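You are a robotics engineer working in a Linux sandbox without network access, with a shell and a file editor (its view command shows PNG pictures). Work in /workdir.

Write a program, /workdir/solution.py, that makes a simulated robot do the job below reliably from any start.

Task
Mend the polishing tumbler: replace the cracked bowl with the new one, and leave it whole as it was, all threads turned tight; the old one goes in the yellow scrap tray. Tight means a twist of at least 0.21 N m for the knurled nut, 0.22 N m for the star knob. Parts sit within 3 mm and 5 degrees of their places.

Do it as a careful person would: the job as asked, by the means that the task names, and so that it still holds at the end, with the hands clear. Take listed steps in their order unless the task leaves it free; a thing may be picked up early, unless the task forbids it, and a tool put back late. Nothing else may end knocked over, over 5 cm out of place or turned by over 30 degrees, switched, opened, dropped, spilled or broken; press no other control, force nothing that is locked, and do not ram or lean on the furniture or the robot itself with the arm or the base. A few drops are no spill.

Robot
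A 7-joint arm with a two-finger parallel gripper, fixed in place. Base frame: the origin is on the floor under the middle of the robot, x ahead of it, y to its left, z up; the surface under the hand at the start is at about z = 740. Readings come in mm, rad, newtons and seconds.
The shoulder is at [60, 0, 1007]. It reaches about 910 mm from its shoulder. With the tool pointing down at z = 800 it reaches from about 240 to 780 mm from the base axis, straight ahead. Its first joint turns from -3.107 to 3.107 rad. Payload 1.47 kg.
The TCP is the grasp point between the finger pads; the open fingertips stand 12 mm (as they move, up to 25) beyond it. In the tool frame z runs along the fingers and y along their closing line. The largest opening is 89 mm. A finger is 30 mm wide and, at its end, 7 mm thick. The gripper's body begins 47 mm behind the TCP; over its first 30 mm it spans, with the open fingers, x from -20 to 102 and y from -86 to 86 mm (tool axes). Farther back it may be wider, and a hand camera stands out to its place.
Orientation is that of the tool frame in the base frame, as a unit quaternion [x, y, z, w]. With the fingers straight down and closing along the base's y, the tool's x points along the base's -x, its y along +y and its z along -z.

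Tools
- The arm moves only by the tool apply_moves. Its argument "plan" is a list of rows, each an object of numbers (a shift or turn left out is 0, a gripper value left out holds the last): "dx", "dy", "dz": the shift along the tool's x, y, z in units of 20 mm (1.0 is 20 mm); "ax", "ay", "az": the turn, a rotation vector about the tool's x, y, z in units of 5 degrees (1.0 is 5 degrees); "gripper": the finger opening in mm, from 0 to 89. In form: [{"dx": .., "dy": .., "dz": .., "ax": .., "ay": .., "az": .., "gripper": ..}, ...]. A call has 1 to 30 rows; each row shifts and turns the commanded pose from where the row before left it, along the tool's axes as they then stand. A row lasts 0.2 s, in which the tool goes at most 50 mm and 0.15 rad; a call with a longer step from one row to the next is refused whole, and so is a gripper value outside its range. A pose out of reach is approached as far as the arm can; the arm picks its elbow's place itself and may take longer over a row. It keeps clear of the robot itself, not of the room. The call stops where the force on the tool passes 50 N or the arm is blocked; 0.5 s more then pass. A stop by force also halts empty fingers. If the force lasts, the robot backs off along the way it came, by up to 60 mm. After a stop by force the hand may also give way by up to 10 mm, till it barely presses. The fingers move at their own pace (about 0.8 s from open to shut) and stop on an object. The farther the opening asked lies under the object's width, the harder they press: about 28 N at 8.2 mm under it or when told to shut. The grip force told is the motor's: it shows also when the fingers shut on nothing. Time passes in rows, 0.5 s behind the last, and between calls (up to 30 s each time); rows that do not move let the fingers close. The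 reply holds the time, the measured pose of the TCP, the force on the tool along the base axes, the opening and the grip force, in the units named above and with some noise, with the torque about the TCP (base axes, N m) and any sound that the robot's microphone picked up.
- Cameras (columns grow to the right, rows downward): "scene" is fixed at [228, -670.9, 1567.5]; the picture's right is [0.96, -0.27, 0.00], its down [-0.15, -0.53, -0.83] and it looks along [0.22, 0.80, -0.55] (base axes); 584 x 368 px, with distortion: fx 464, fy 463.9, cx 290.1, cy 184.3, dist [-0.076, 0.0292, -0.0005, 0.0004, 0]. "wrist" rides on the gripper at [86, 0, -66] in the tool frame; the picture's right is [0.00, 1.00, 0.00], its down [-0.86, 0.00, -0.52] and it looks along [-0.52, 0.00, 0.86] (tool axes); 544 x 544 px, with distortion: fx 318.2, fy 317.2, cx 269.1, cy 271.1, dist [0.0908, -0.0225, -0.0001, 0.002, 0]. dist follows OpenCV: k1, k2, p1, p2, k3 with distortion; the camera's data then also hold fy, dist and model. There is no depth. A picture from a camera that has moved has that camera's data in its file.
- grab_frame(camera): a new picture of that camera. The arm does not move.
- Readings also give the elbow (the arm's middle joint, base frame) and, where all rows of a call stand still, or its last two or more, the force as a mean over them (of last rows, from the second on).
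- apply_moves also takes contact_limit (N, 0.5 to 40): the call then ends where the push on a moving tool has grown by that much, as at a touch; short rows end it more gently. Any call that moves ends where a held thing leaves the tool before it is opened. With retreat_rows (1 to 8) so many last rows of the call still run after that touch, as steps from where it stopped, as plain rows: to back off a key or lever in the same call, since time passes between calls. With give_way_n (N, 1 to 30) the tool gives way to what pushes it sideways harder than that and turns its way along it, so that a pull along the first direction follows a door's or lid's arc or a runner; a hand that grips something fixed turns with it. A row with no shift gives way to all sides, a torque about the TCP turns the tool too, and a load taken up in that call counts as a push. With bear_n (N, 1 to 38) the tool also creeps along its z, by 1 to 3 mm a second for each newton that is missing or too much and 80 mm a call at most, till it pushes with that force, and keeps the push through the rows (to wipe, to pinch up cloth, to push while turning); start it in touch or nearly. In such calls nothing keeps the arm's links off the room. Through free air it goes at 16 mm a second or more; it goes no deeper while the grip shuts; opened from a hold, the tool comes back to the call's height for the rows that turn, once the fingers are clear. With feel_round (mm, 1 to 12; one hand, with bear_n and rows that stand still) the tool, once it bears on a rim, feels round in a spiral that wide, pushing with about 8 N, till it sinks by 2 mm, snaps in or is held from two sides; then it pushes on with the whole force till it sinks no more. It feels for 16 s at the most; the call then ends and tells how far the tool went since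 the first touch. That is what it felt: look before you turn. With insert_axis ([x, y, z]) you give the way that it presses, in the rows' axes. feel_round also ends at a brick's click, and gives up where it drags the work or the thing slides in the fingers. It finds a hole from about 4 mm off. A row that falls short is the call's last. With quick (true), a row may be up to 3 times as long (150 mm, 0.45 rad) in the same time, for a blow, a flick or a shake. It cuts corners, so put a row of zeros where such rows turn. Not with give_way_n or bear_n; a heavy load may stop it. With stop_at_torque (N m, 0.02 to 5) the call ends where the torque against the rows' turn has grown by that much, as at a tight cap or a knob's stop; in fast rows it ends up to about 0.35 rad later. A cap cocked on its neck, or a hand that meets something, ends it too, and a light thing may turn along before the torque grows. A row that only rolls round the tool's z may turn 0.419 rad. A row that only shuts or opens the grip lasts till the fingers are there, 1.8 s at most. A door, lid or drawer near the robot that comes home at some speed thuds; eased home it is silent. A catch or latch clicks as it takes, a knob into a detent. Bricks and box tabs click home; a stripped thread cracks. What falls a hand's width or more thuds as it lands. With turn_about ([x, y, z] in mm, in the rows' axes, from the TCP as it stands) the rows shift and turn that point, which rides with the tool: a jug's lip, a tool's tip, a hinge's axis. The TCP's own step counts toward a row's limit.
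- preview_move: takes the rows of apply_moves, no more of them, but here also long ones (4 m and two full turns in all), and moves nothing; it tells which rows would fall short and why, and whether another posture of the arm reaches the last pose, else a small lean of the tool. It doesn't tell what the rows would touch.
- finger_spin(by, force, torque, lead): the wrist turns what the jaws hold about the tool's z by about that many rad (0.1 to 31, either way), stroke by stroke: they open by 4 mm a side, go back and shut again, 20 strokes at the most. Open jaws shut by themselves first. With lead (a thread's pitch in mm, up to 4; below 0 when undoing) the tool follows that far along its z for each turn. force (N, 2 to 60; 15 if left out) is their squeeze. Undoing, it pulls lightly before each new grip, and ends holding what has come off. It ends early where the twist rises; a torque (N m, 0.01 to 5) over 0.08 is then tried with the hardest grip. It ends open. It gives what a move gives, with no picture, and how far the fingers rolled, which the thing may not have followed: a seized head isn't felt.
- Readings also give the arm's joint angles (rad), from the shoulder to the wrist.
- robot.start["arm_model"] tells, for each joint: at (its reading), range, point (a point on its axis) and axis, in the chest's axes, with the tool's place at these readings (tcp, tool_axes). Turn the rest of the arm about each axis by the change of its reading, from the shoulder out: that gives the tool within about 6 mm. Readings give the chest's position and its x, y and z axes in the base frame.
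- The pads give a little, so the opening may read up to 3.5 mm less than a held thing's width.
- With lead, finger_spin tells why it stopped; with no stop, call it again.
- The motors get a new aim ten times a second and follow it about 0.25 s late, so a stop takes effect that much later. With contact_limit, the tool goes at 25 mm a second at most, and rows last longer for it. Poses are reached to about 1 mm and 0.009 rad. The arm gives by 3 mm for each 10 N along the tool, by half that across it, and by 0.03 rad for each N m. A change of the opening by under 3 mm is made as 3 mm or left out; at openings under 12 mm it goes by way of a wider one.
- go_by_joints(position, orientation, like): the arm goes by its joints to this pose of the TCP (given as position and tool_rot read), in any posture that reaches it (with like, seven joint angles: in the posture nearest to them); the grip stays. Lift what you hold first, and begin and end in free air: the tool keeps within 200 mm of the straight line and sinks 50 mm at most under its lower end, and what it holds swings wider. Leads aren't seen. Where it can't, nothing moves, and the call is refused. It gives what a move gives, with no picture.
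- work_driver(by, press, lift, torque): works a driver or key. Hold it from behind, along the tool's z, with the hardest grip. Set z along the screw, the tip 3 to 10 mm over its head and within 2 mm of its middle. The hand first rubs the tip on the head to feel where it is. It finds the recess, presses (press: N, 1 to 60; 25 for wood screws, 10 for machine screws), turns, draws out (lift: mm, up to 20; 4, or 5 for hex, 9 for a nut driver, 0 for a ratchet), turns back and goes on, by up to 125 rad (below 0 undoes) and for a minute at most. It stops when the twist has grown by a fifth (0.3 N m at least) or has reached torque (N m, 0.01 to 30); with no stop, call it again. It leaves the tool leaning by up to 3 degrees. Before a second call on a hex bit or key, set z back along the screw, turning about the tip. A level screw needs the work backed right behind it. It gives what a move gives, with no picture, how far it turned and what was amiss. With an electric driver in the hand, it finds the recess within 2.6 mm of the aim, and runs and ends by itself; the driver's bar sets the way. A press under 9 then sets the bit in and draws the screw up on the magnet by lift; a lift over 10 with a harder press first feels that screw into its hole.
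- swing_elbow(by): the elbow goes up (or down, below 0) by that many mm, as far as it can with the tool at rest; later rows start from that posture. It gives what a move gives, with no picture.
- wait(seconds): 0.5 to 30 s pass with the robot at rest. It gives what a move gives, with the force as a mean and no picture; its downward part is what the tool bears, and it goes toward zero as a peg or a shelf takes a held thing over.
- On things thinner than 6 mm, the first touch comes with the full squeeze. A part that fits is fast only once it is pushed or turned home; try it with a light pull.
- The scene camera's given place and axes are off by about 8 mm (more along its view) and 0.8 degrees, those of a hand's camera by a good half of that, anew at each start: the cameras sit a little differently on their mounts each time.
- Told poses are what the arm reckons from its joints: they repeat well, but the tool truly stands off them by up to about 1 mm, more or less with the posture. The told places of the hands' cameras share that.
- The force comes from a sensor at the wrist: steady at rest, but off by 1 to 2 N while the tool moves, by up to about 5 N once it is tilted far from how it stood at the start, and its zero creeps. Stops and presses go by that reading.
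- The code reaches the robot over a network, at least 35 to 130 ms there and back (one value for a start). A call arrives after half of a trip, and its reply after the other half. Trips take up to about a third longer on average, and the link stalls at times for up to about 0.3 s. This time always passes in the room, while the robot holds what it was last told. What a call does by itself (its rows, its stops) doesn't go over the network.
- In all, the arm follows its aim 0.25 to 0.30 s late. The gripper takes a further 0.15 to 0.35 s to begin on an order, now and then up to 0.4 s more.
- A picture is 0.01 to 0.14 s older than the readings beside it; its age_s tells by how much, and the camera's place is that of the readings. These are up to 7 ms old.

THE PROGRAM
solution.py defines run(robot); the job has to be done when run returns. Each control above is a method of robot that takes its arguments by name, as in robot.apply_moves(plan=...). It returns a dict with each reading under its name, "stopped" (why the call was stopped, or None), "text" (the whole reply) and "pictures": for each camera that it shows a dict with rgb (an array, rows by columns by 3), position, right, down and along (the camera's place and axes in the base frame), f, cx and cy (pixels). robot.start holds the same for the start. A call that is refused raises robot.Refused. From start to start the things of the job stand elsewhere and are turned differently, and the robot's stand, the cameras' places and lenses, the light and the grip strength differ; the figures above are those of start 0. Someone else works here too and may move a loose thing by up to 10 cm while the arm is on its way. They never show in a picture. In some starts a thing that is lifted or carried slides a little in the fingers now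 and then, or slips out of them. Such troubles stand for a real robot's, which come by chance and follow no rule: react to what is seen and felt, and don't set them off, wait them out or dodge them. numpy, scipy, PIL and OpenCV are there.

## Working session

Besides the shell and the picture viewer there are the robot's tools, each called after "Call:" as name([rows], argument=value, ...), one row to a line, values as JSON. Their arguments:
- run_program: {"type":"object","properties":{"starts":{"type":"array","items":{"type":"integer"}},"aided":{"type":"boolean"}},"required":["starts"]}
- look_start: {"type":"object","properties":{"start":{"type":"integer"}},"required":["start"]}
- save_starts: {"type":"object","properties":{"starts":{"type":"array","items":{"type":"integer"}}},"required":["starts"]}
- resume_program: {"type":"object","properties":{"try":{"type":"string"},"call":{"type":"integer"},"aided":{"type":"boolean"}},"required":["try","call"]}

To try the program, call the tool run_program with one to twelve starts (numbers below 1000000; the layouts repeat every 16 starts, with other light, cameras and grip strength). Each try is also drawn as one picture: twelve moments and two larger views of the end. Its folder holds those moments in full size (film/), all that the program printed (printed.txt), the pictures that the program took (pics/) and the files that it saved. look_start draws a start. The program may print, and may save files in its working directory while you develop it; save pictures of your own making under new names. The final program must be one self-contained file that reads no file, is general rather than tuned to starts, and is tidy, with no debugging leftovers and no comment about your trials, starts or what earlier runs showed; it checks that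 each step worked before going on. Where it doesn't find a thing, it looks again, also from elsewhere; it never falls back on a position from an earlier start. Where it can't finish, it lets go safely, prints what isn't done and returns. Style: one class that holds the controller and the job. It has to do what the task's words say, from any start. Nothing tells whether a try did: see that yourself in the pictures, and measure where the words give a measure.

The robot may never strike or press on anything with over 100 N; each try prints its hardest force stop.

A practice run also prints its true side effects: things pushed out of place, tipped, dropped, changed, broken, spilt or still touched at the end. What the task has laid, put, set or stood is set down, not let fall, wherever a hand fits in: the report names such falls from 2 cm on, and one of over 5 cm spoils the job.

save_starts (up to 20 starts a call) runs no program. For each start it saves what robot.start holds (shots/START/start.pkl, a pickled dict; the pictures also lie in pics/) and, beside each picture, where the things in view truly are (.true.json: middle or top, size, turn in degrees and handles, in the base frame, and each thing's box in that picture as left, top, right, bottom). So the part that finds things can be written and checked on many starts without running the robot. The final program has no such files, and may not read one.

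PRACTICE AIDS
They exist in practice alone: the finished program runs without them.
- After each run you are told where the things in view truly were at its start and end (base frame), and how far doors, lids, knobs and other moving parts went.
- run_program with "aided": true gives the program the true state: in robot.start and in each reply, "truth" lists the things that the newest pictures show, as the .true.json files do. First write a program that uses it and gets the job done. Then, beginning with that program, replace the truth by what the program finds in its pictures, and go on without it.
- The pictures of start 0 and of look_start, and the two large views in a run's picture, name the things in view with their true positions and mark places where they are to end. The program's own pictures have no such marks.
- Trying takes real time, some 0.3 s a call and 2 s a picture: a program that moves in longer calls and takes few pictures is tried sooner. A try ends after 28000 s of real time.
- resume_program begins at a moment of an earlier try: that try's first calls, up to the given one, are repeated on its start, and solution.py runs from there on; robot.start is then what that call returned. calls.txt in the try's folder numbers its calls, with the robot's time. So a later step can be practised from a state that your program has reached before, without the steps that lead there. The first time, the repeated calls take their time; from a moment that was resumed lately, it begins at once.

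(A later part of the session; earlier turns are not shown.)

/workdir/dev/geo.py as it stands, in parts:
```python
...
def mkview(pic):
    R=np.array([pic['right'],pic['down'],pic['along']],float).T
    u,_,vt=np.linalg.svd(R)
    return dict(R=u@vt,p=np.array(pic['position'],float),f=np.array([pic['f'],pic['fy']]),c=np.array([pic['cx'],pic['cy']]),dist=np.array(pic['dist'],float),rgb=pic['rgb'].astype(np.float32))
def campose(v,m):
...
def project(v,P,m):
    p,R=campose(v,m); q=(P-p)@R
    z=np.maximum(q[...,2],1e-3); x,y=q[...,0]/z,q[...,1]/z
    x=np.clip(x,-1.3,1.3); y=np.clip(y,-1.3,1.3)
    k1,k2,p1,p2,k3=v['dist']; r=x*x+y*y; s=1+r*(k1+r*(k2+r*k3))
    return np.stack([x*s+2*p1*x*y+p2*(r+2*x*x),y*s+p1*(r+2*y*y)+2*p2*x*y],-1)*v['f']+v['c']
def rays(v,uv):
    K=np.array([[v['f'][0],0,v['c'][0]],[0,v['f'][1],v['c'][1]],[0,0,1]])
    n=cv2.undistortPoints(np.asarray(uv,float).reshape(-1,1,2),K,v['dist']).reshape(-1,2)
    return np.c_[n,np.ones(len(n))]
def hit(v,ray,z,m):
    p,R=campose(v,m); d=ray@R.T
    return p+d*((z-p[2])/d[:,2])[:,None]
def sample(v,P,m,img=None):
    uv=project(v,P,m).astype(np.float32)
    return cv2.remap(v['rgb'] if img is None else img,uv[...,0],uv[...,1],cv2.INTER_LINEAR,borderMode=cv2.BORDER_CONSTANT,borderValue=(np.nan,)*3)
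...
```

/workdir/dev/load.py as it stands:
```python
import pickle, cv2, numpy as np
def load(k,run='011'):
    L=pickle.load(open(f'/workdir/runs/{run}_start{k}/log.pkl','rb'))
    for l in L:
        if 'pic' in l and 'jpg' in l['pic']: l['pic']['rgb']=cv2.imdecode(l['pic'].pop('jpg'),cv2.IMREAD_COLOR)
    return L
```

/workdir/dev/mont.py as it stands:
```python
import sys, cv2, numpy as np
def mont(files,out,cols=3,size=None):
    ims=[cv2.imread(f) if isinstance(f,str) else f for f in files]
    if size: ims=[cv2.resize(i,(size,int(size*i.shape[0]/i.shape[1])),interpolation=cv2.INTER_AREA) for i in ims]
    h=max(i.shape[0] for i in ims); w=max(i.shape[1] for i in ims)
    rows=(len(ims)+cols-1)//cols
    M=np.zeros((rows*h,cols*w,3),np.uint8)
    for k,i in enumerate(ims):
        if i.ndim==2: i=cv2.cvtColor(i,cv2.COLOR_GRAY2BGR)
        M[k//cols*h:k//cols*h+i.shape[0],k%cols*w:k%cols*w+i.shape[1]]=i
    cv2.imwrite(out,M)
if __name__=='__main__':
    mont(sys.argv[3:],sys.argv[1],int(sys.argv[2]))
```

View /tmp/m.png

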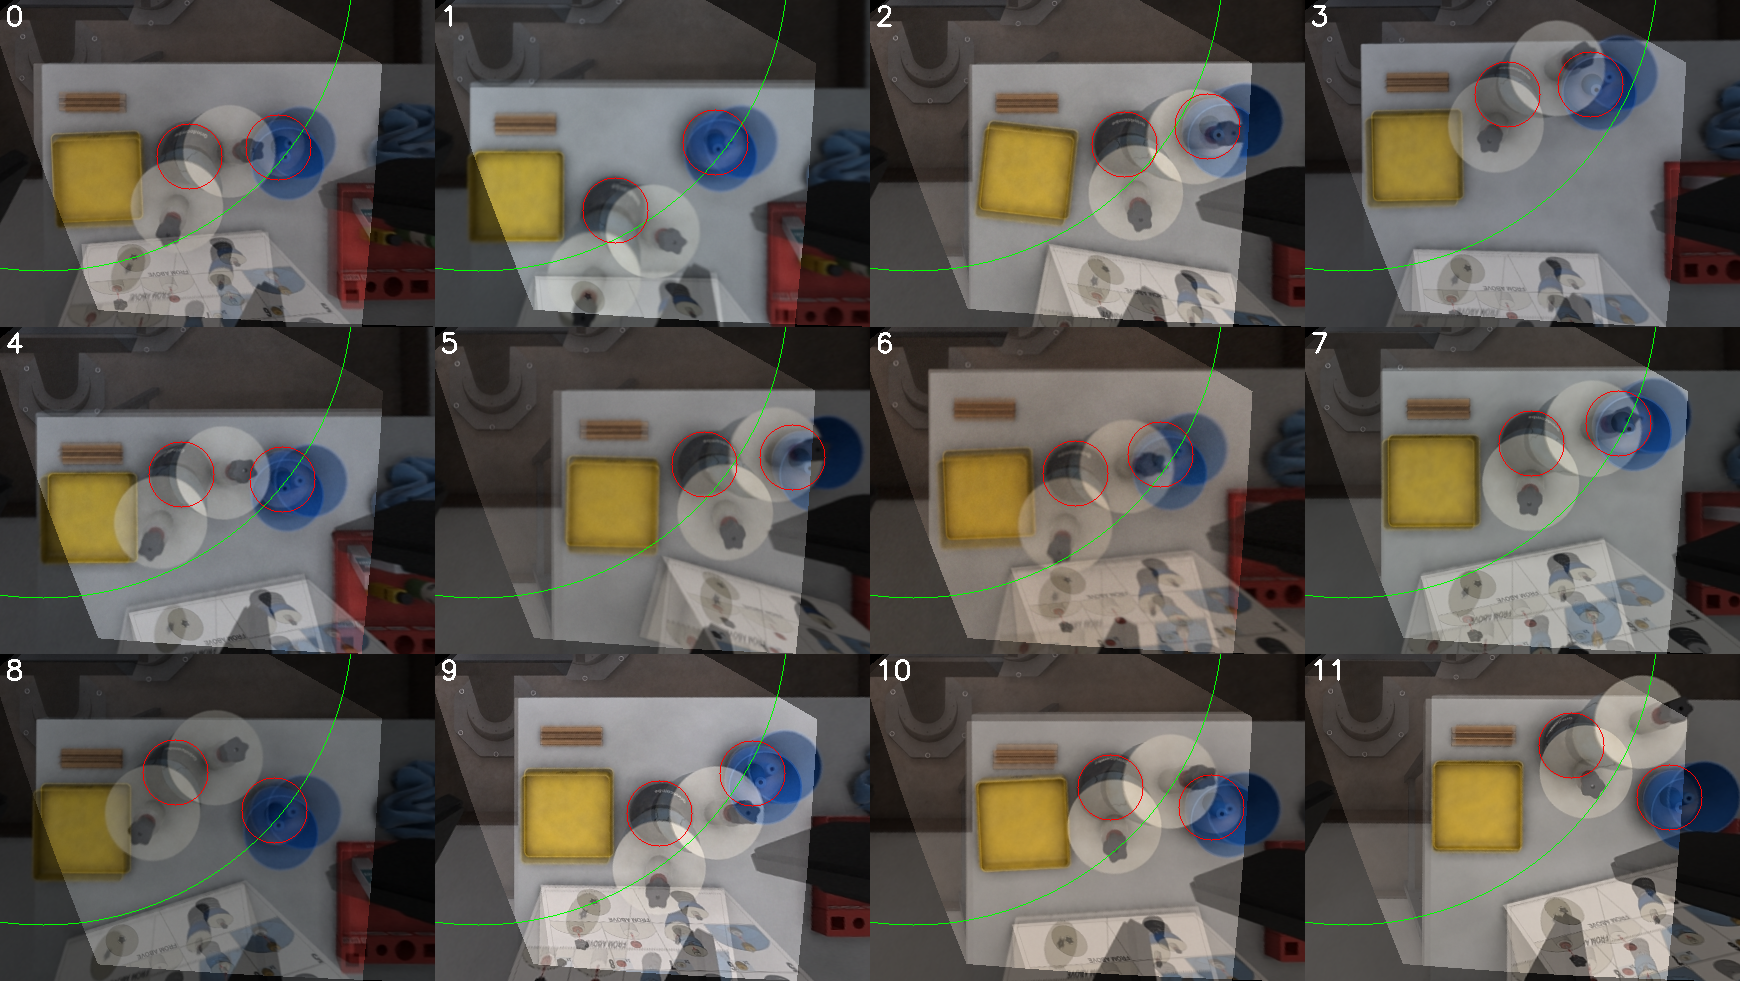

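```bash
cd /workdir/dev; cat > lay.py <<'E'
import json,glob,numpy as np
def truth(k):
    T={}
    for f in glob.glob(f'/workdir/shots/{k}/pics/*.true.json'):
        for t in json.load(open(f))['things']: T[t['name']]=t
    return T
def boxd(X,Y,c,size,yaw):
    a=np.radians(yaw); u=(X-c[0])*np.cos(a)+(Y-c[1])*np.sin(a); v=-(X-c[0])*np.sin(a)+(Y-c[1])*np.cos(a)
    return np.hypot(np.maximum(abs(u)-size[0]/2,0),np.maximum(abs(v)-size[1]/2,0))
if __name__=='__main__':
  X,Y=np.meshgrid(np.arange(150,950,2.),np.arange(-100,900,2.),indexing='ij')
  for k in range(16):
    T=truth(k); lf=[t for n,t in T.items() if 'leaf' in n or 'instr' in n or 'card' in n or 'sheet' in n]
    if k==0: print(list(T))
    r=T['ribbed washer rest']; C=T['tumbler lid']['centre']; B=T['new bowl']['centre']; tr=T['yellow scrap tray']
    d=np.minimum(boxd(X,Y,r['centre'],r['size'],r['yaw']),boxd(X,Y,tr['top'],(200,200),tr['yaw']))
    d=np.minimum(d,np.minimum(np.hypot(X-C[0],Y-C[1])-78,np.hypot(X-B[0],Y-B[1])-76))
    if lf: d=np.minimum(d,boxd(X,Y,lf[0]['centre'],lf[0]['size'],lf[0]['yaw']))
    e=np.minimum(X-(r['centre'][0]-100),Y-(r['centre'][1]-150))
    R=np.hypot(X-60,Y); s=f'{k} lf={len(lf)} '
    for reach,over in((715,0),(715,30),(758,0),(795,0)):
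        c=np.where(R<reach,np.minimum(d-78,e-78+over+12),-99); i=np.unravel_index(c.argmax(),c.shape)
        s+=f'| {reach},{over}: {c[i]:4.0f} ({X[i]:.0f},{Y[i]:.0f}) '
    print(s,'C',C[:2],'B',B[:2])
E
python3 lay.py
```

```text
['tumbler base', 'new bowl', 'tumbler lid', 'red fibre washer', 'star knob', 'cracked bowl', 'yellow scrap tray', 'ribbed washer rest']
0 lf=0 | 715,0:   32 (772,64) | 715,30:   33 (774,36) | 758,0:   71 (810,108) | 795,0:  104 (842,142)  C [509.0, 336.0] B [489.0, 541.0]Traceback (most recent call last):
  File "/workdir/dev/lay.py", line 15, in <module>
    r=T['ribbed washer rest']; C=T['tumbler lid']['centre']; B=T['new bowl']['centre']; tr=T['yellow scrap tray']
      ~^^^^^^^^^^^^^^^^^^^^^^
KeyError: 'ribbed washer rest'
```

```bash
cd /workdir/dev; python3 - <<'E'
from lay import *
from load import load
for k in range(16):
    T=truth(k)
    if k<12:
        for l in load(k):
            for t in l['truth']: T.setdefault(t['name'],t)
    print(k,[ (n[:9],[int(v) for v in t.get('centre',t.get('top'))[:2]]) for n,t in T.items() if n in('tumbler lid','new bowl','yellow scrap tray','ribbed washer rest')],[n for n in T if n not in('tumbler base', 'new bowl', 'tumbler lid', 'red fibre washer', 'star knob', 'cracked bowl', 'yellow scrap tray', 'ribbed washer rest')])
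E
```

```text
0 [('new bowl', [489, 541]), ('tumbler l', [509, 336]), ('yellow sc', [560, 126]), ('ribbed wa', [388, 110])] ['tumbler leaflet', 'bore cleaner bottle']
1 [('new bowl', [478, 546]), ('tumbler l', [635, 314]), ('yellow sc', [598, 95]), ('ribbed wa', [438, 110])] ['tumbler leaflet']
2 [('new bowl', [441, 677]), ('tumbler l', [482, 486]), ('ribbed wa', [388, 260]), ('yellow sc', [541, 258])] ['tumbler leaflet']
3 [('new bowl', [345, 557]), ('tumbler l', [368, 365]), ('yellow sc', [505, 155]), ('ribbed wa', [338, 160])] []
4 [('new bowl', [500, 550]), ('tumbler l', [489, 317]), ('yellow sc', [580, 108]), ('ribbed wa', [438, 110])] ['tumbler leaflet']
5 [('new bowl', [451, 723]), ('tumbler l', [467, 520]), ('yellow sc', [552, 305]), ('ribbed wa', [388, 310])] ['tumbler leaflet']
6 [('new bowl', [444, 569]), ('tumbler l', [486, 372]), ('yellow sc', [535, 166]), ('ribbed wa', [338, 160])] ['tumbler leaflet']
7 [('new bowl', [371, 622]), ('tumbler l', [419, 422]), ('yellow sc', [498, 195]), ('ribbed wa', [338, 210])] ['tumbler leaflet']
8 [('new bowl', [510, 531]), ('tumbler l', [422, 303]), ('yellow sc', [548, 95]), ('ribbed wa', [388, 110])] ['tumbler leaflet']
9 [('new bowl', [424, 630]), ('tumbler l', [517, 417]), ('yellow sc', [517, 202]), ('ribbed wa', [338, 210])] ['tumbler leaflet']
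10 [('new bowl', [502, 686]), ('tumbler l', [458, 453]), ('yellow sc', [537, 254]), ('ribbed wa', [388, 260])] ['tumbler leaflet']
11 [('new bowl', [481, 738]), ('tumbler l', [361, 514]), ('yellow sc', [498, 295]), ('ribbed wa', [338, 310])] ['tumbler leaflet']
12 [('new bowl', [399, 629]), ('tumbler l', [332, 422]), ('yellow sc', [448, 195]), ('ribbed wa', [288, 210])] []
13 [('new bowl', [454, 664]), ('tumbler l', [329, 477]), ('yellow sc', [428, 262]), ('ribbed wa', [288, 260])] []
14 [('new bowl', [494, 645]), ('tumbler l', [431, 421]), ('yellow sc', [490, 209]), ('ribbed wa', [338, 210])] []
15 [('new bowl', [401, 549]), ('tumbler l', [424, 310])] []
```

```bash
cd /workdir/dev; python3 - <<'E'
from lay import *
from load import load
X,Y=np.meshgrid(np.arange(150,950,2.),np.arange(-100,900,2.),indexing='ij')
for k in range(15):
    T=truth(k)
    if k<12:
        for l in load(k):
            for t in l['truth']: T.setdefault(t['name'],t)
    r=T['ribbed washer rest']; C=T['tumbler lid']['centre']; B=T['new bowl']['centre']; tr=T['yellow scrap tray']
    lf=T.get('tumbler leaflet',dict(centre=[r['centre'][0]+430,r['centre'][1]+240],size=[420,193],yaw=-90))
    d=np.minimum(boxd(X,Y,r['centre'],r['size'],r['yaw']),boxd(X,Y,tr['top'],(200,200),tr['yaw']))
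    d=np.minimum(d,np.minimum(np.hypot(X-C[0],Y-C[1])-78,np.hypot(X-B[0],Y-B[1])-76))
    d=np.minimum(d,boxd(X,Y,lf['centre'],lf['size'],lf['yaw']))
    e=np.minimum(X-(r['centre'][0]-100),Y-(r['centre'][1]-150))
    R=np.hypot(X-60,Y); s=f'{k:2d}'
    for reach,over in((715,0),(715,30),(758,0),(795,0)):
        c=np.where(R<reach,np.minimum(d-78,e-78+over+12),-99); i=np.unravel_index(c.argmax(),c.shape)
        s+=f'| {reach},{over}: {c[i]:4.0f} ({X[i]:.0f},{Y[i]:.0f}) '
    print(s,lf['size'])
E
```

```text
 0| 715,0:   12 (366,426) | 715,30:   26 (350,426) | 758,0:   26 (382,686) | 795,0:   44 (400,718)  [420.0, 193.0, 265.0]
 1| 715,0:   39 (444,354) | 715,30:   53 (428,344) | 758,0:   39 (444,354) | 795,0:   41 (670,508)  [420.0, 193.0, 265.0]
 2| 715,0:   24 (738,200) | 715,30:   38 (750,184) | 758,0:   24 (738,200) | 795,0:   24 (738,200)  [420.0, 193.0, 265.0]
 3| 715,0:   54 (540,486) | 715,30:   54 (540,486) | 758,0:   54 (540,486) | 795,0:   55 (540,632)  [420, 193]Traceback (most recent call last):
  File "<stdin>", line 11, in <module>
KeyError: 'top'
```

```bash
cd /workdir/dev; cat > /tmp/a.py <<'E'
import sys; sys.path.insert(0,'/workdir/dev')
from lay import *
from load import load
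X,Y=np.meshgrid(np.arange(150,950,2.),np.arange(-100,900,2.),indexing='ij')
for k in range(15):
    T=truth(k)
    if k<12:
        for l in load(k):
            for t in l['truth']: T.setdefault(t['name'],t)
    r=T['ribbed washer rest']; C=T['tumbler lid']['centre']; B=T['new bowl']['centre']; tr=T['yellow scrap tray']
    lf=T.get('tumbler leaflet',dict(centre=[r['centre'][0]+430,r['centre'][1]+240],size=[420,193],yaw=-90))
    d=np.minimum(boxd(X,Y,r['centre'],r['size'],r['yaw']),boxd(X,Y,tr.get('top',tr.get('centre')),(200,200),tr['yaw']))
    d=np.minimum(d,np.minimum(np.hypot(X-C[0],Y-C[1])-78,np.hypot(X-B[0],Y-B[1])-76))
    d=np.minimum(d,boxd(X,Y,lf['centre'],lf['size'],lf['yaw']))
    e=np.minimum(X-(r['centre'][0]-100),Y-(r['centre'][1]-150))
    R=np.hypot(X-60,Y); s=f'{k:2d}'
    for reach,over in((715,0),(715,30),(758,0),(795,0)):
        c=np.where(R<reach,np.minimum(d-78,e-78+over+12),-99); i=np.unravel_index(c.argmax(),c.shape)
        s+=f'| {reach},{over}: {c[i]:4.0f} ({X[i]:.0f},{Y[i]:.0f}) '
    print(s)
E
python3 /tmp/a.py
```

```text
 0| 715,0:   12 (366,426) | 715,30:   26 (350,426) | 758,0:   26 (382,686) | 795,0:   44 (400,718) 
 1| 715,0:   39 (444,354) | 715,30:   53 (428,344) | 758,0:   39 (444,354) | 795,0:   41 (670,508) 
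 2| 715,0:   24 (738,200) | 715,30:   38 (750,184) | 758,0:   24 (738,200) | 795,0:   24 (738,200) 
 3| 715,0:   54 (540,486) | 715,30:   54 (540,486) | 758,0:   54 (540,486) | 795,0:   55 (540,632) 
 4| 715,0:   27 (656,394) | 715,30:   27 (656,394) | 758,0:   44 (812,70) | 795,0:   47 (850,74) 
 5| 715,0:    6 (734,234) | 715,30:   15 (742,212) | 758,0:   39 (768,266) | 795,0:   45 (774,272) 
 6| 715,0:   35 (766,112) | 715,30:   50 (766,96) | 758,0:   37 (808,114) | 795,0:   42 (348,740) 
 7| 715,0:    9 (580,384) | 715,30:    9 (580,384) | 758,0:   21 (534,558) | 795,0:   21 (534,558) 
 8| 715,0:   27 (606,302) | 715,30:   36 (360,648) | 758,0:   36 (392,680) | 795,0:   54 (408,714) 
 9| 715,0:   32 (336,466) | 715,30:   45 (320,460) | 758,0:   32 (336,466) | 795,0:   32 (336,466) 
10| 715,0:   11 (366,592) | 715,30:   24 (348,596) | 758,0:   29 (640,488) | 795,0:   37 (630,540) 
11| 715,0:   39 (556,512) | 715,30:   44 (720,240) | 758,0:   45 (562,518) | 795,0:   45 (562,518) 
12| 715,0:   32 (512,476) | 715,30:   32 (658,128) | 758,0:   32 (512,476) | 795,0:   32 (512,476) 
13| 715,0:   29 (514,490) | 715,30:   38 (262,660) | 758,0:   29 (514,490) | 795,0:   36 (290,760) 
14| 715,0:   26 (330,572) | 715,30:   38 (314,576) | 758,0:   26 (330,572) | 795,0:   32 (336,744) 
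```

```bash
cd /workdir/runs; python3 - <<'E'
import sys; sys.path.insert(0,'/workdir/dev')
from mont import *
fs=['006_start0/pics/%03d_wrist.png'%i for i in (25,28,36,39,45,47,50,53,58,63,65,68)]+['007_start0/pics/%03d_wrist.png'%i for i in (88,106,110,116,120,125,129,135,138,142,145,152,155,157,159,166)]
ims=[]
for f in fs:
    i=cv2.imread(f)[120:480,100:460].copy(); cv2.putText(i,f[:3]+'/'+f[-13:-10],(5,22),0,0.7,(0,255,0),2); ims.append(i)
mont(ims,'/tmp/m.png',7,260)
fs=['008_start0/pics/%03d_wrist.png'%i for i in (169,173,176,178,181,183,186,188,191,193,196,198,200,202,219,222,229,244,251,267,273,287,291,320,329,344,351,366,373,386,407,419,421)]
import os
ims=[]
for f in fs:
    if not os.path.exists(f): continue
    i=cv2.imread(f)[120:480,100:460].copy(); cv2.putText(i,f[:3]+'/'+f[-13:-10],(5,22),0,0.7,(0,255,0),2); ims.append(i)
mont(ims,'/tmp/m2.png',7,260)
E
```

```text
(no output)
```

View /tmp/m.png

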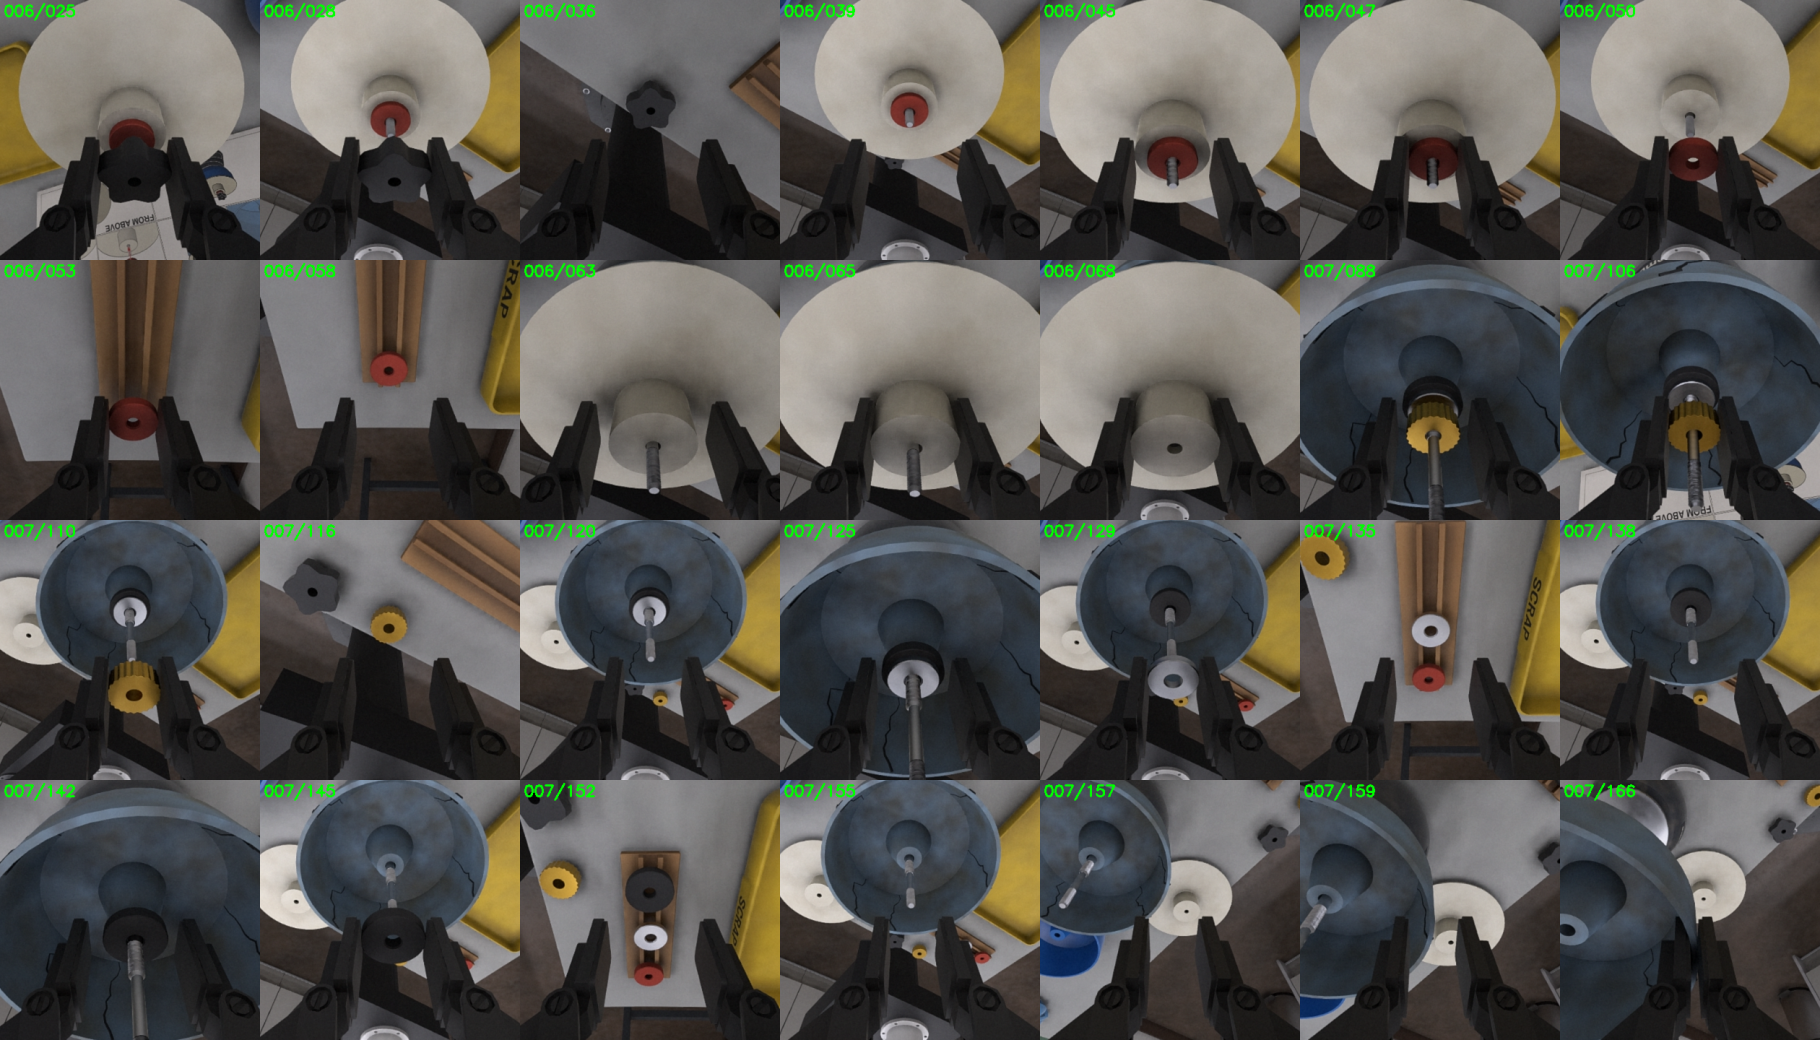

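View /tmp/m2.png

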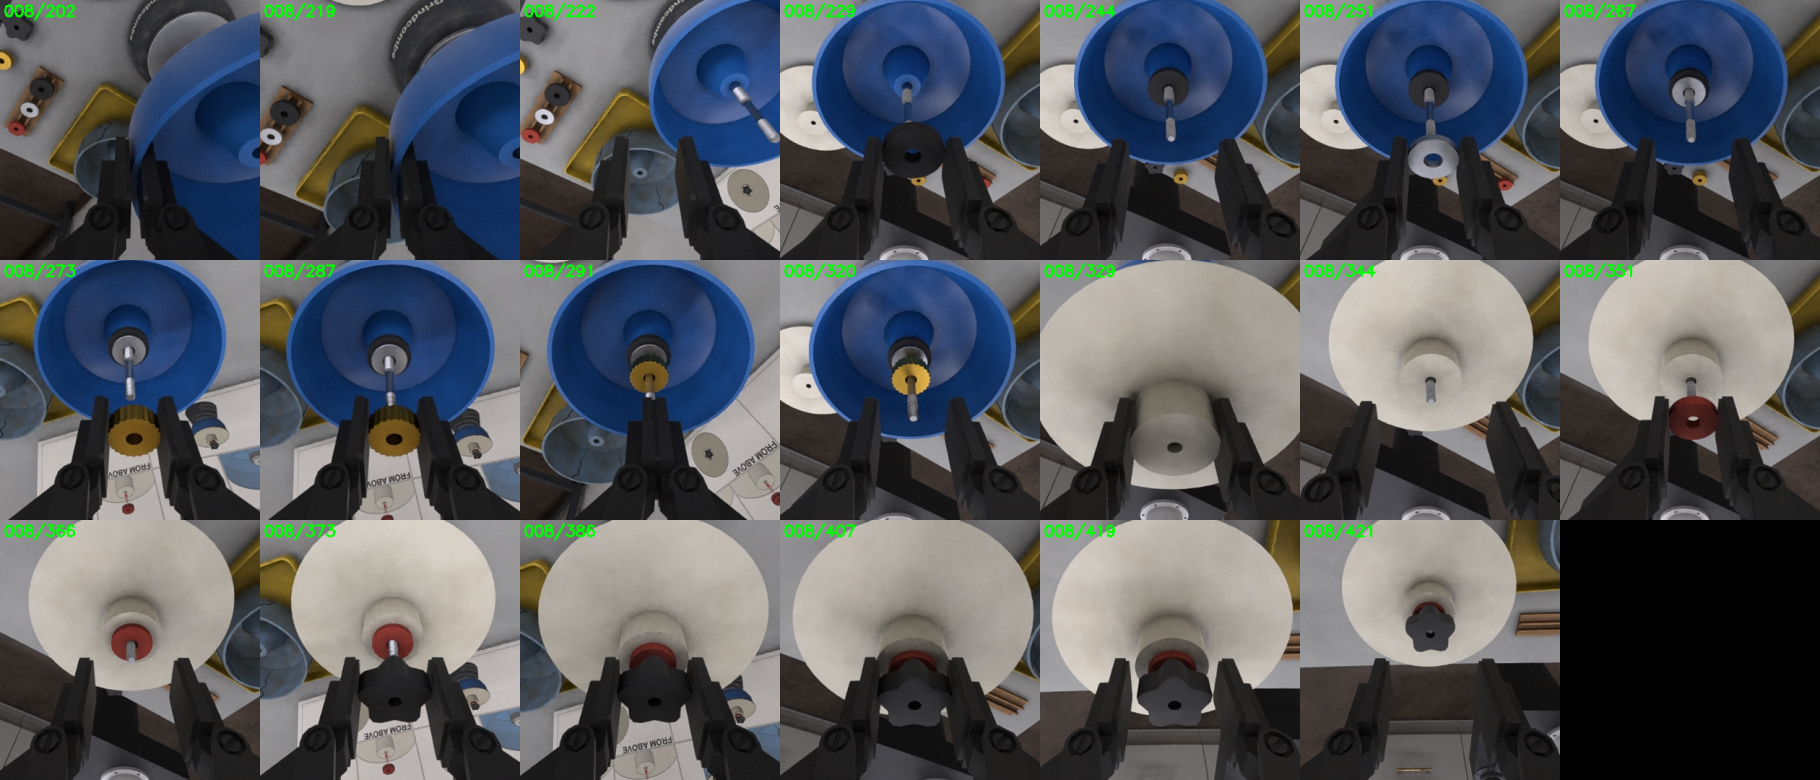

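```bash
cd /workdir/dev; cat >> geo.py <<'E'
def logimg(v):
    if 'log' not in v: v['log']=np.log(cv2.GaussianBlur(v['rgb'],(0,0),0.7)+12)
    return v['log']
def patch(v,c,half,s,m):
    t=np.arange(-int(half/s),int(half/s)+1)*s
    X,Y=np.meshgrid(c[0]+t,c[1]+t,indexing='ij')
    P=np.stack([X,Y,np.full(X.shape,float(c[2]))],-1)
    return P,sample(v,P,m,logimg(v))
def ringscore(L,r,thr=0.02,n=40):
    gx,gy=[np.nan_to_num(g) for g in np.gradient(L,axis=(0,1))]
    a,b,c=(gx*gx).sum(2),(gx*gy).sum(2),(gy*gy).sum(2)
    w=1/(a+c+thr**2); A,B=(a-c)*w,2*b*w
    R=int(r+2); u,v=np.mgrid[-R:R+1,-R:R+1]; d=np.hypot(u,v); k=np.clip(1-abs(d-r),0,None); k/=k.sum(); t=2*np.arctan2(v,u)
    f=lambda I,K: cv2.filter2D(I.astype(np.float32),-1,K.astype(np.float32),borderType=cv2.BORDER_CONSTANT)
    return f(A,k*np.cos(t))+f(B,k*np.sin(t))
def findring(v,c,r,reach,s,m,thr=0.02):
    P,L=patch(v,c,r+reach+3*s,s,m); S=ringscore(L,r/s,thr)
    S[np.hypot(P[...,0]-c[0],P[...,1]-c[1])>reach]=-1
    i=np.unravel_index(S.argmax(),S.shape); return P[i],S[i]
def edges(v,c,r,reach,m,n=90):
    a=np.linspace(0,2*np.pi,n,endpoint=False); D=np.c_[np.cos(a),np.sin(a),0*a]
    px=np.linalg.norm(c-v['p'])/v['f'][0]; s=px/3
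    t=np.arange(-int(reach/s)-6,int(reach/s)+7)*s
    L=sample(v,c+(r+t)[None,:,None]*D[:,None],m)
    g=np.linalg.norm(ndi.gaussian_filter1d(L,2.0,axis=1,order=1),axis=2)[:,5:-5]; t=t[5:-5]
    ok=np.isfinite(g).all(1); g=np.nan_to_num(g); k=g[:,1:-1].argmax(1)+1; i=np.arange(n)
    l,mid,h=g[i,k-1],g[i,k],g[i,k+1]; ok&=(mid>l)&(mid>h)&(mid>0.5)
    e=r+t[k]+s*0.5*(l-h)/np.minimum(l-2*mid+h,-1e-9)
    return rays(v,project(v,(c+e[:,None]*D)[ok],m))
E
cat > cal.py <<'E'
from load import *; from geo import *
np.set_printoptions(precision=2,suppress=True,linewidth=200)
import sys
for k in range(12):
    L=load(k); T={t['name']:t for l in L for t in l['truth']}; C=np.array(T['tumbler lid']['centre'][:2])
    V=[mkview(l['pic']) for l in L[3:9]]; m=np.zeros(6)
    lid=[];sc=[]
    for v in V:
        c,s=findring(v,np.r_[C,891],78,20,1.0,m); lid.append(edges(v,c,78,4,m)); sc.append(s)
    def res(x,holes):
        m=np.r_[x[:3],x[3:6]/100]; r=[x[:6]/[5,5,5,1,1,1]*0.05]
        for v,e in zip(V,lid): r.append(np.linalg.norm(hit(v,e,x[10],m)[:,:2]-x[6:8],axis=1)-x[11])
        for v,e in zip(V,holes): r.append(np.linalg.norm(hit(v,e,951,m)[:,:2]-x[8:10],axis=1)-x[12])
        r.append([(x[10]-891)*(0.01 if holes else 10),(x[11]-78)*(0.01 if holes else 10)])
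        return np.concatenate(r)
    x=least_squares(res,np.r_[m,C,C,891,78,3.3],args=([],),loss='cauchy',f_scale=0.5).x
    m=np.r_[x[:3],x[3:6]/100]; hs=[];holes=[]
    lid=[edges(v,np.r_[x[6:8],891],78,2,m) for v in V]
    for v in V:
        c,s=findring(v,np.r_[x[6:8],951],3.3,5,0.3,m); holes.append(edges(v,c,3.3,1,m,24)); hs.append(s)
    o=least_squares(res,x,args=(holes,),loss='cauchy',f_scale=0.2); x=o.x; nh=sum(map(len,holes))
    print(k,'m',x[:6],'lid',x[6:8]-C,'hole',x[8:10]-C,x[10:],'med',np.round([np.median(abs(o.fun[6:-nh-2])),np.median(abs(o.fun[-nh-2:-2]))],2),np.round([min(sc),min(hs)],2),L[-1]['reading']['position'][2])
E
python3 cal.py
```

```text
0 m [-5.46 -0.45 -8.5  -0.99 -0.39  0.34] lid [-1.28 -1.  ] hole [-1.19 -0.9 ] [897.65  78.33   3.27] med [0.14 0.1 ] [0.81 0.37] 976.4
1 m [-1.21  5.53 -4.65  0.1   0.54  0.4 ] lid [-2.35 -0.16] hole [-1.84  0.08] [897.9   78.3    3.14] med [0.13 0.09] [0.88 0.68] 974.7
2 m [-5.3   2.17  0.3   0.21  0.37  0.48] lid [-0.81 -0.35] hole [-0.74 -0.4 ] [898.02  77.98   3.26] med [0.09 0.09] [0.37 0.42] 976.1
3 m [ 16.3  -16.32   4.57  -3.8   -7.64   3.53] lid [-0.4   0.05] hole [ -6.21 -11.17] [888.79  77.29  11.18] med [0.35 1.64] [0.36 0.25] 976.2
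4 m [-1.65 -0.99 -7.52 -0.61  0.8   1.14] lid [ 1.05 -0.28] hole [ 1.07 -0.3 ] [898.04  78.07   3.22] med [0.09 0.1 ] [0.87 0.24] 976.5
5 m [-3.25  1.81 11.91  1.55 -1.04 -0.56] lid [-0.49 -1.93] hole [-2.78e+06  1.33e+08] [891.65  77.97   3.3 ] med [1.18e+00 1.33e+08] [0.37 0.31] 976.6
6 m [ 0.12 -1.67 -6.42  0.26 -0.81  0.14] lid [0.06 0.32] hole [ -178.18 41020.17] [  898.03    78.2  41018.35] med [0.13 2.25] [0.71 0.51] 976.4
7 m [ 51.27   0.08  -8.09  -0.94 -20.71   8.74] lid [ 0.23 -1.07] hole [-3.33e+10  1.35e+11] [908.16  78.04   3.3 ] med [4.30e-01 1.39e+11] [0.29 0.21] 976.2
8 m [ 0.44 -7.38 15.05  0.25 -0.29 -0.49] lid [ 1.29 -0.18] hole [24630.79 23302.18] [  879.84    78.18 33908.09] med [0.09 2.01] [0.38 0.19] 976.5
9 m [-3.77  3.03 -7.3   0.06 -0.06  0.31] lid [0.48 0.58] hole [0.56 0.42] [897.95  78.12   3.3 ] med [0.1  0.07] [0.8  0.26] 975.7
10 m [ 2.35  5.26  2.08 -0.64 -0.13  0.48] lid [-0.44 -0.55] hole [-0.19 -0.38] [898.03  78.06   3.26] med [0.11 0.09] [0.43 0.22] 975.1
11 m [-0.99  8.68 -6.18  0.17 -0.33  0.04] lid [ 0.13 -0.42] hole [ 0.24 -0.38] [898.18  77.84   3.29] med [0.09 0.08] [0.58 0.3 ] 975.9
```

```bash
cd /workdir/dev; cat > cal.py <<'E'
from load import *; from geo import *
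np.set_printoptions(precision=2,suppress=True,linewidth=200)
import sys,pickle
out={}
for k in range(12):
    L=load(k); T={t['name']:t for l in L for t in l['truth']}; C=np.array(T['tumbler lid']['centre'][:2])
    V=[mkview(l['pic']) for l in L[3:9]]; m=np.zeros(6)
    lid=[];sc=[]
    for v in V:
        best=max((findring(v,np.r_[C,z],78,30,1.0,m) for z in range(886,912,4)),key=lambda t:t[1])
        lid.append(edges(v,best[0],78,3,m)); sc.append(best[1])
    def res(x,holes):
        m=np.r_[x[:3],x[3:6]/100]; r=[x[:6]/[5,5,5,1,1,1]*0.05]
        for v,e in zip(V,lid): r.append(np.linalg.norm(hit(v,e,898,m)[:,:2]-x[6:8],axis=1)-78.05)
        for v,e in zip(V,holes): r.append(np.linalg.norm(hit(v,e,951,m)[:,:2]-x[8:10],axis=1)-3.27)
        return np.concatenate(r)
    x=least_squares(res,np.r_[m,C,C],args=([],),loss='soft_l1',f_scale=0.5).x
    m=np.r_[x[:3],x[3:6]/100]; hs=[];holes=[]
    lid=[edges(v,np.r_[x[6:8],898],78,2,m) for v in V]
    x=least_squares(res,x,args=([],),loss='cauchy',f_scale=0.2).x; x[8:10]=x[6:8]; x1=x.copy()
    m=np.r_[x[:3],x[3:6]/100]; cs=[]
    for v in V:
        c,s=findring(v,np.r_[x[6:8],951],3.3,4,0.3,m,0.01); holes.append(edges(v,c,3.3,1,m,24)); hs.append(s); cs.append(c[:2]-x[6:8])
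    o=least_squares(res,x,args=(holes,),loss='cauchy',f_scale=0.2); x=o.x; nh=sum(map(len,holes))
    print(k,'m',x[:6],'d',x[:3]-x1[:3],'lid',x[6:8]-C,'hole-lid',x[8:10]-x[6:8],'med',np.round([np.median(abs(o.fun[6:-nh])),np.median(abs(o.fun[-nh:]))],2),np.round([min(sc),min(hs),np.abs(cs).max()],2),L[-1]['reading']['position'][2])
    out[k]=np.r_[x[:3],x[3:6]/100]
pickle.dump(out,open('mounts.pkl','wb'))
E
python3 cal.py
```

```text
0 m [-5.67 -0.41 -8.12 -1.02 -0.26  0.22] d [ 0.05 -0.48 -0.06] lid [-1.34 -1.  ] hole-lid [0.13 0.07] med [0.14 0.12] [0.87 0.74 0.6 ] 976.4
1 m [-1.25  5.79 -4.13  0.21  0.56  0.41] d [-0.04 -0.09 -0.02] lid [-2.39 -0.18] hole-lid [0.51 0.26] med [0.15 0.15] [0.85 0.66 0.6 ] 974.7
2 m [-5.27  2.12  0.15  0.18  0.35  0.48] d [0.04 0.03 0.  ] lid [-0.79 -0.35] hole-lid [ 0.06 -0.04] med [0.09 0.09] [0.89 0.78 0.6 ] 976.1
3 m [-2.8  -0.4   2.63 -0.07  0.08  1.44] d [ 0.21 -0.07 -0.01] lid [-0.37  0.07] hole-lid [0.08 0.09] med [0.1  0.09] [0.88 0.77 0.6 ] 976.2
4 m [-1.64 -0.86 -7.44 -0.54  0.79  1.16] d [ 0.15  0.1  -0.02] lid [ 1.05 -0.28] hole-lid [ 0.04 -0.03] med [0.09 0.09] [0.84 0.75 0.6 ] 976.5
5 m [-5.03  0.39  3.57 -0.63 -0.6   0.24] d [ 0.07  0.01 -0.01] lid [0.6  0.22] hole-lid [-0.12  0.05] med [0.11 0.14] [0.83 0.75 0.9 ] 976.6
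6 m [-0.01 -1.84 -6.05  0.21 -0.74  0.09] d [-0.07 -0.24  0.  ] lid [0.04 0.3 ] hole-lid [0.01 0.03] med [0.13 0.17] [0.9  0.73 0.9 ] 976.4
7 m [ 0.02 -3.34 10.08 -0.79 -0.    0.71] d [-0.14  0.07  0.01] lid [ 0.27 -0.64] hole-lid [-0.08 -0.05] med [0.11 0.07] [0.78 0.78 0.6 ] 976.2
8 m [ 0.25  3.15 -0.02  0.72 -0.21 -0.43] d [-0.13  0.3   0.  ] lid [ 1.21 -0.22] hole-lid [-0.21 -0.17] med [0.09 0.09] [0.87 0.76 0.9 ] 976.5
9 m [-3.8   3.08 -7.18  0.08 -0.04  0.29] d [ 0.21 -0.06 -0.02] lid [0.47 0.57] hole-lid [ 0.1  -0.16] med [0.1  0.08] [0.8  0.75 0.6 ] 975.7
10 m [ 2.39  5.37  2.13 -0.58 -0.14  0.47] d [0.35 0.27 0.  ] lid [-0.44 -0.55] hole-lid [0.27 0.15] med [0.11 0.1 ] [0.82 0.7  0.9 ] 975.1
11 m [-0.85  8.68 -6.53  0.19 -0.4   0.1 ] d [ 0.33  0.26 -0.01] lid [ 0.15 -0.38] hole-lid [0.11 0.04] med [0.1  0.07] [0.78 0.8  0.6 ] 975.9
```

```bash
cd /workdir/dev; cat > col.py <<'E'
from load import *; from geo import *
import pickle,json
np.set_printoptions(precision=2,suppress=True,linewidth=200)
M=pickle.load(open('mounts.pkl','rb'))
def feat(v,c,r0,r1,m):
    P,L=patch(v,np.array(c,float),r1,max(r1/20,0.3),m); d=np.hypot(P[...,0]-c[0],P[...,1]-c[1]); x=np.nanmedian(L[(d>=r0)&(d<=r1)],0)
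    return np.array([x.mean(),x[0]-x[1],x[2]-x[1]])
rows={}
for k in range(12):
    L=load(k); T={t['name']:t for l in L for t in l['truth']}; v=mkview(L[2]['pic']); m=M[k]; v1=mkview(L[4]['pic'])
    r=T['ribbed washer rest']['centre']; tr=T['yellow scrap tray']; tr=tr.get('top',tr.get('centre'))
    tab=feat(v,[r[0]-55,r[1]+100,740],0,20,m); rows.setdefault('table',[]).append(tab)
    C=T['tumbler lid']['centre'][:2]
    for n,f in dict(tray=feat(v,[*tr[:2],744],0,60,m),rest=feat(v,[*r[:2],750],0,18,m),bowl=feat(v,[*T['new bowl']['centre'][:2],810],0,70,m),lid=feat(v,[*C,898],50,75,m),floor=feat(v,[r[0]-160,r[1]+250,740],0,30,m),knobfar=feat(v,[*C,951],5,13,m),knob=feat(v1,[*C,951],5,13,m),lidnear=feat(v1,[*C,898],50,75,m)).items(): rows.setdefault(n,[]).append(f-tab)
for n,x in rows.items(): print(n,np.min(x,0),np.max(x,0))
def pv(f):
    j=json.load(open(f+'.json')); j['rgb']=cv2.imread(f+'.png')[...,::-1]; return mkview(j)
m=M[0]; tab=rows['table'][0]; C=np.array([507.7,335])
for n,f,c,r0,r1 in [('red','007_start0/pics/152',(388,60,759),5,12),('steel','007_start0/pics/152',(389,108,758),5,12),('rubber','007_start0/pics/152',(388,155,761),5,15),('nut','007_start0/pics/116',(321,161,756),5,12),('knob','007_start0/pics/116',(321,220,760),5,12),('red stud','006_start0/pics/039',(*C,931),7,12),('nut stud','008_start0/pics/320',(*C,900),7,12),('steel stud','007_start0/pics/120',(*C,884),7,12),('rub stud','007_start0/pics/138',(*C,879),7,15),('old','007_start0/pics/155',(*C,895),30,70),('oldcone','007_start0/pics/155',(*C,871),5,10),('boss','008_start0/pics/344',(*C,925),7,18)]:
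    print(n,feat(pv('/workdir/runs/'+f+'_wrist'),c,r0,r1,m)-tab)
E
python3 col.py; python3 - <<'E'
import cv2,sys
sys.path.insert(0,'/workdir/dev')
from mont import mont
mont(['/workdir/runs/007_start0/pics/%03d_wrist.png'%i for i in (152,157,161)]+['/workdir/runs/008_start0/pics/%03d_wrist.png'%i for i in (202,222)]+['/workdir/runs/007_start0/pics/163_wrist.png'],'/tmp/m.png',3)
E
```

```text
table [ 4.71 -0.04 -0.06] [5.18 0.06 0.04]
tray [-0.27  0.17 -0.94] [-0.16  0.17 -0.91]
rest [-0.63  0.25 -0.33] [-0.5   0.28 -0.28]
bowl [-0.82 -0.8   0.53] [-0.69 -0.52  0.57]
lid [ 0.22  0.02 -0.07] [ 0.32  0.03 -0.07]
floor [-0.78  0.08 -0.07] [-0.62  0.1  -0.04]
knobfar [-0.93  0.    0.01] [-0.79  0.01  0.03]
knob [-1.21  0.01  0.02] [-0.94  0.02  0.03]
lidnear [ 0.02  0.03 -0.08] [ 0.31  0.03 -0.06]
red [-0.58  0.78 -0.13]
steel [ 0.34 -0.    0.03]
rubber [-0.97  0.    0.03]
nut [-0.35  0.24 -0.8 ]
knob [-0.67 -0.    0.04]
red stud [-0.7   0.76 -0.12]
nut stud [-0.16  0.22 -0.81]
steel stud [ 0.21 -0.01  0.05]
rub stud [-1.    0.01  0.02]
old [-0.7  -0.13  0.1 ]
oldcone [-0.23 -0.1   0.08]
boss [ 0.17  0.03 -0.07]
```

View /tmp/m.png

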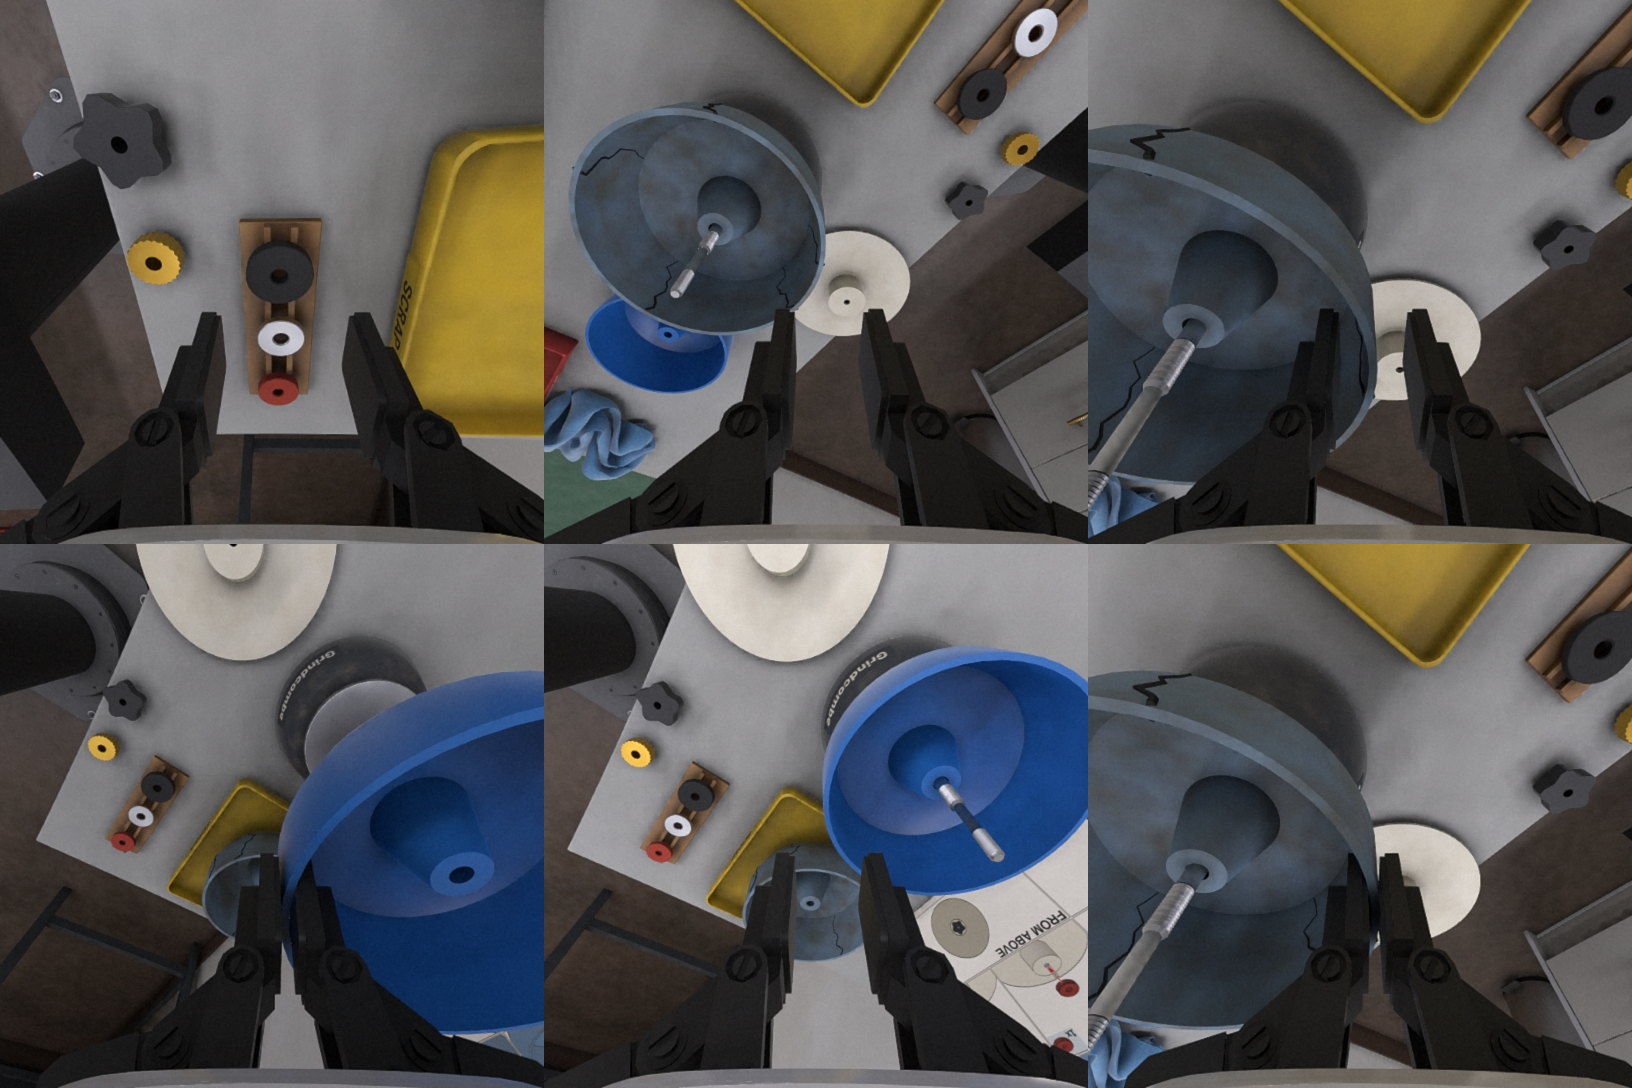

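```bash
cd /workdir/dev; cat > zoom.py <<'E'
from load import *; from geo import *; from mont import mont
import pickle,json
np.set_printoptions(precision=2,suppress=True,linewidth=200)
m=pickle.load(open('mounts.pkl','rb'))[0]
def pv(f):
    f='/workdir/runs/'+f[:3]+'_start0/pics/'+f[4:]+'_wrist'
    j=json.load(open(f+'.json')); j['rgb']=cv2.imread(f+'.png')[...,::-1]; return mkview(j)
def show(v,c,half,r,txt,gain=1.3):
    s=half/110; t=np.arange(-110,110)*s
    fw=-v['R'][:,2].copy(); fw[2]=0; fw/=np.linalg.norm(fw); rt=np.array([-fw[1],fw[0],0])*-1
    P=np.array(c,float)-t[:,None,None]*fw+t[None,:,None]*rt
    im=np.clip(np.nan_to_num(sample(v,P,m))*gain,0,255)[...,::-1].astype(np.uint8).copy()
    for a in np.linspace(0,6.28,12,endpoint=False): cv2.circle(im,(int(110+r/s*np.cos(a)),int(110+r/s*np.sin(a))),1,(0,255,0),-1)
    cv2.putText(im,txt,(3,15),0,0.5,(0,255,255),1); return im
def tcp(v):
    Rc=np.array([[0,1,0],[-0.856,0,-0.517],[-0.517,0,0.856]]).T; R=v['R']@Rc.T
    return v['p']-R@[86.5,0.1,-65.7]
if __name__=='__main__':
    C=np.array([507.8,335.05]); ims=[]
    for f in '006/039 006/050 007/120 007/138 007/155 008/222 008/244 008/267 008/273 008/320 008/344 008/366'.split():
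        v=pv(f); ims.append(show(v,[*C,946],12,3,f+' z%.0f'%tcp(v)[2]))
    for f,d in [('006/028',6.5),('006/050',19.7),('006/068',2),('007/110',10.5),('007/129',20.7),('007/145',20.6),('008/229',20.6),('008/251',20.7),('008/273',10.5),('008/329',2),('008/351',19.7),('008/373',6.5)]:
        v=pv(f); ims.append(show(v,tcp(v)-[0,0,d],22,3.3,f+' z%.0f'%tcp(v)[2],2))
    mont(ims,'/tmp/m.png',6)
E
python3 zoom.py
```

```text
(no output)
```

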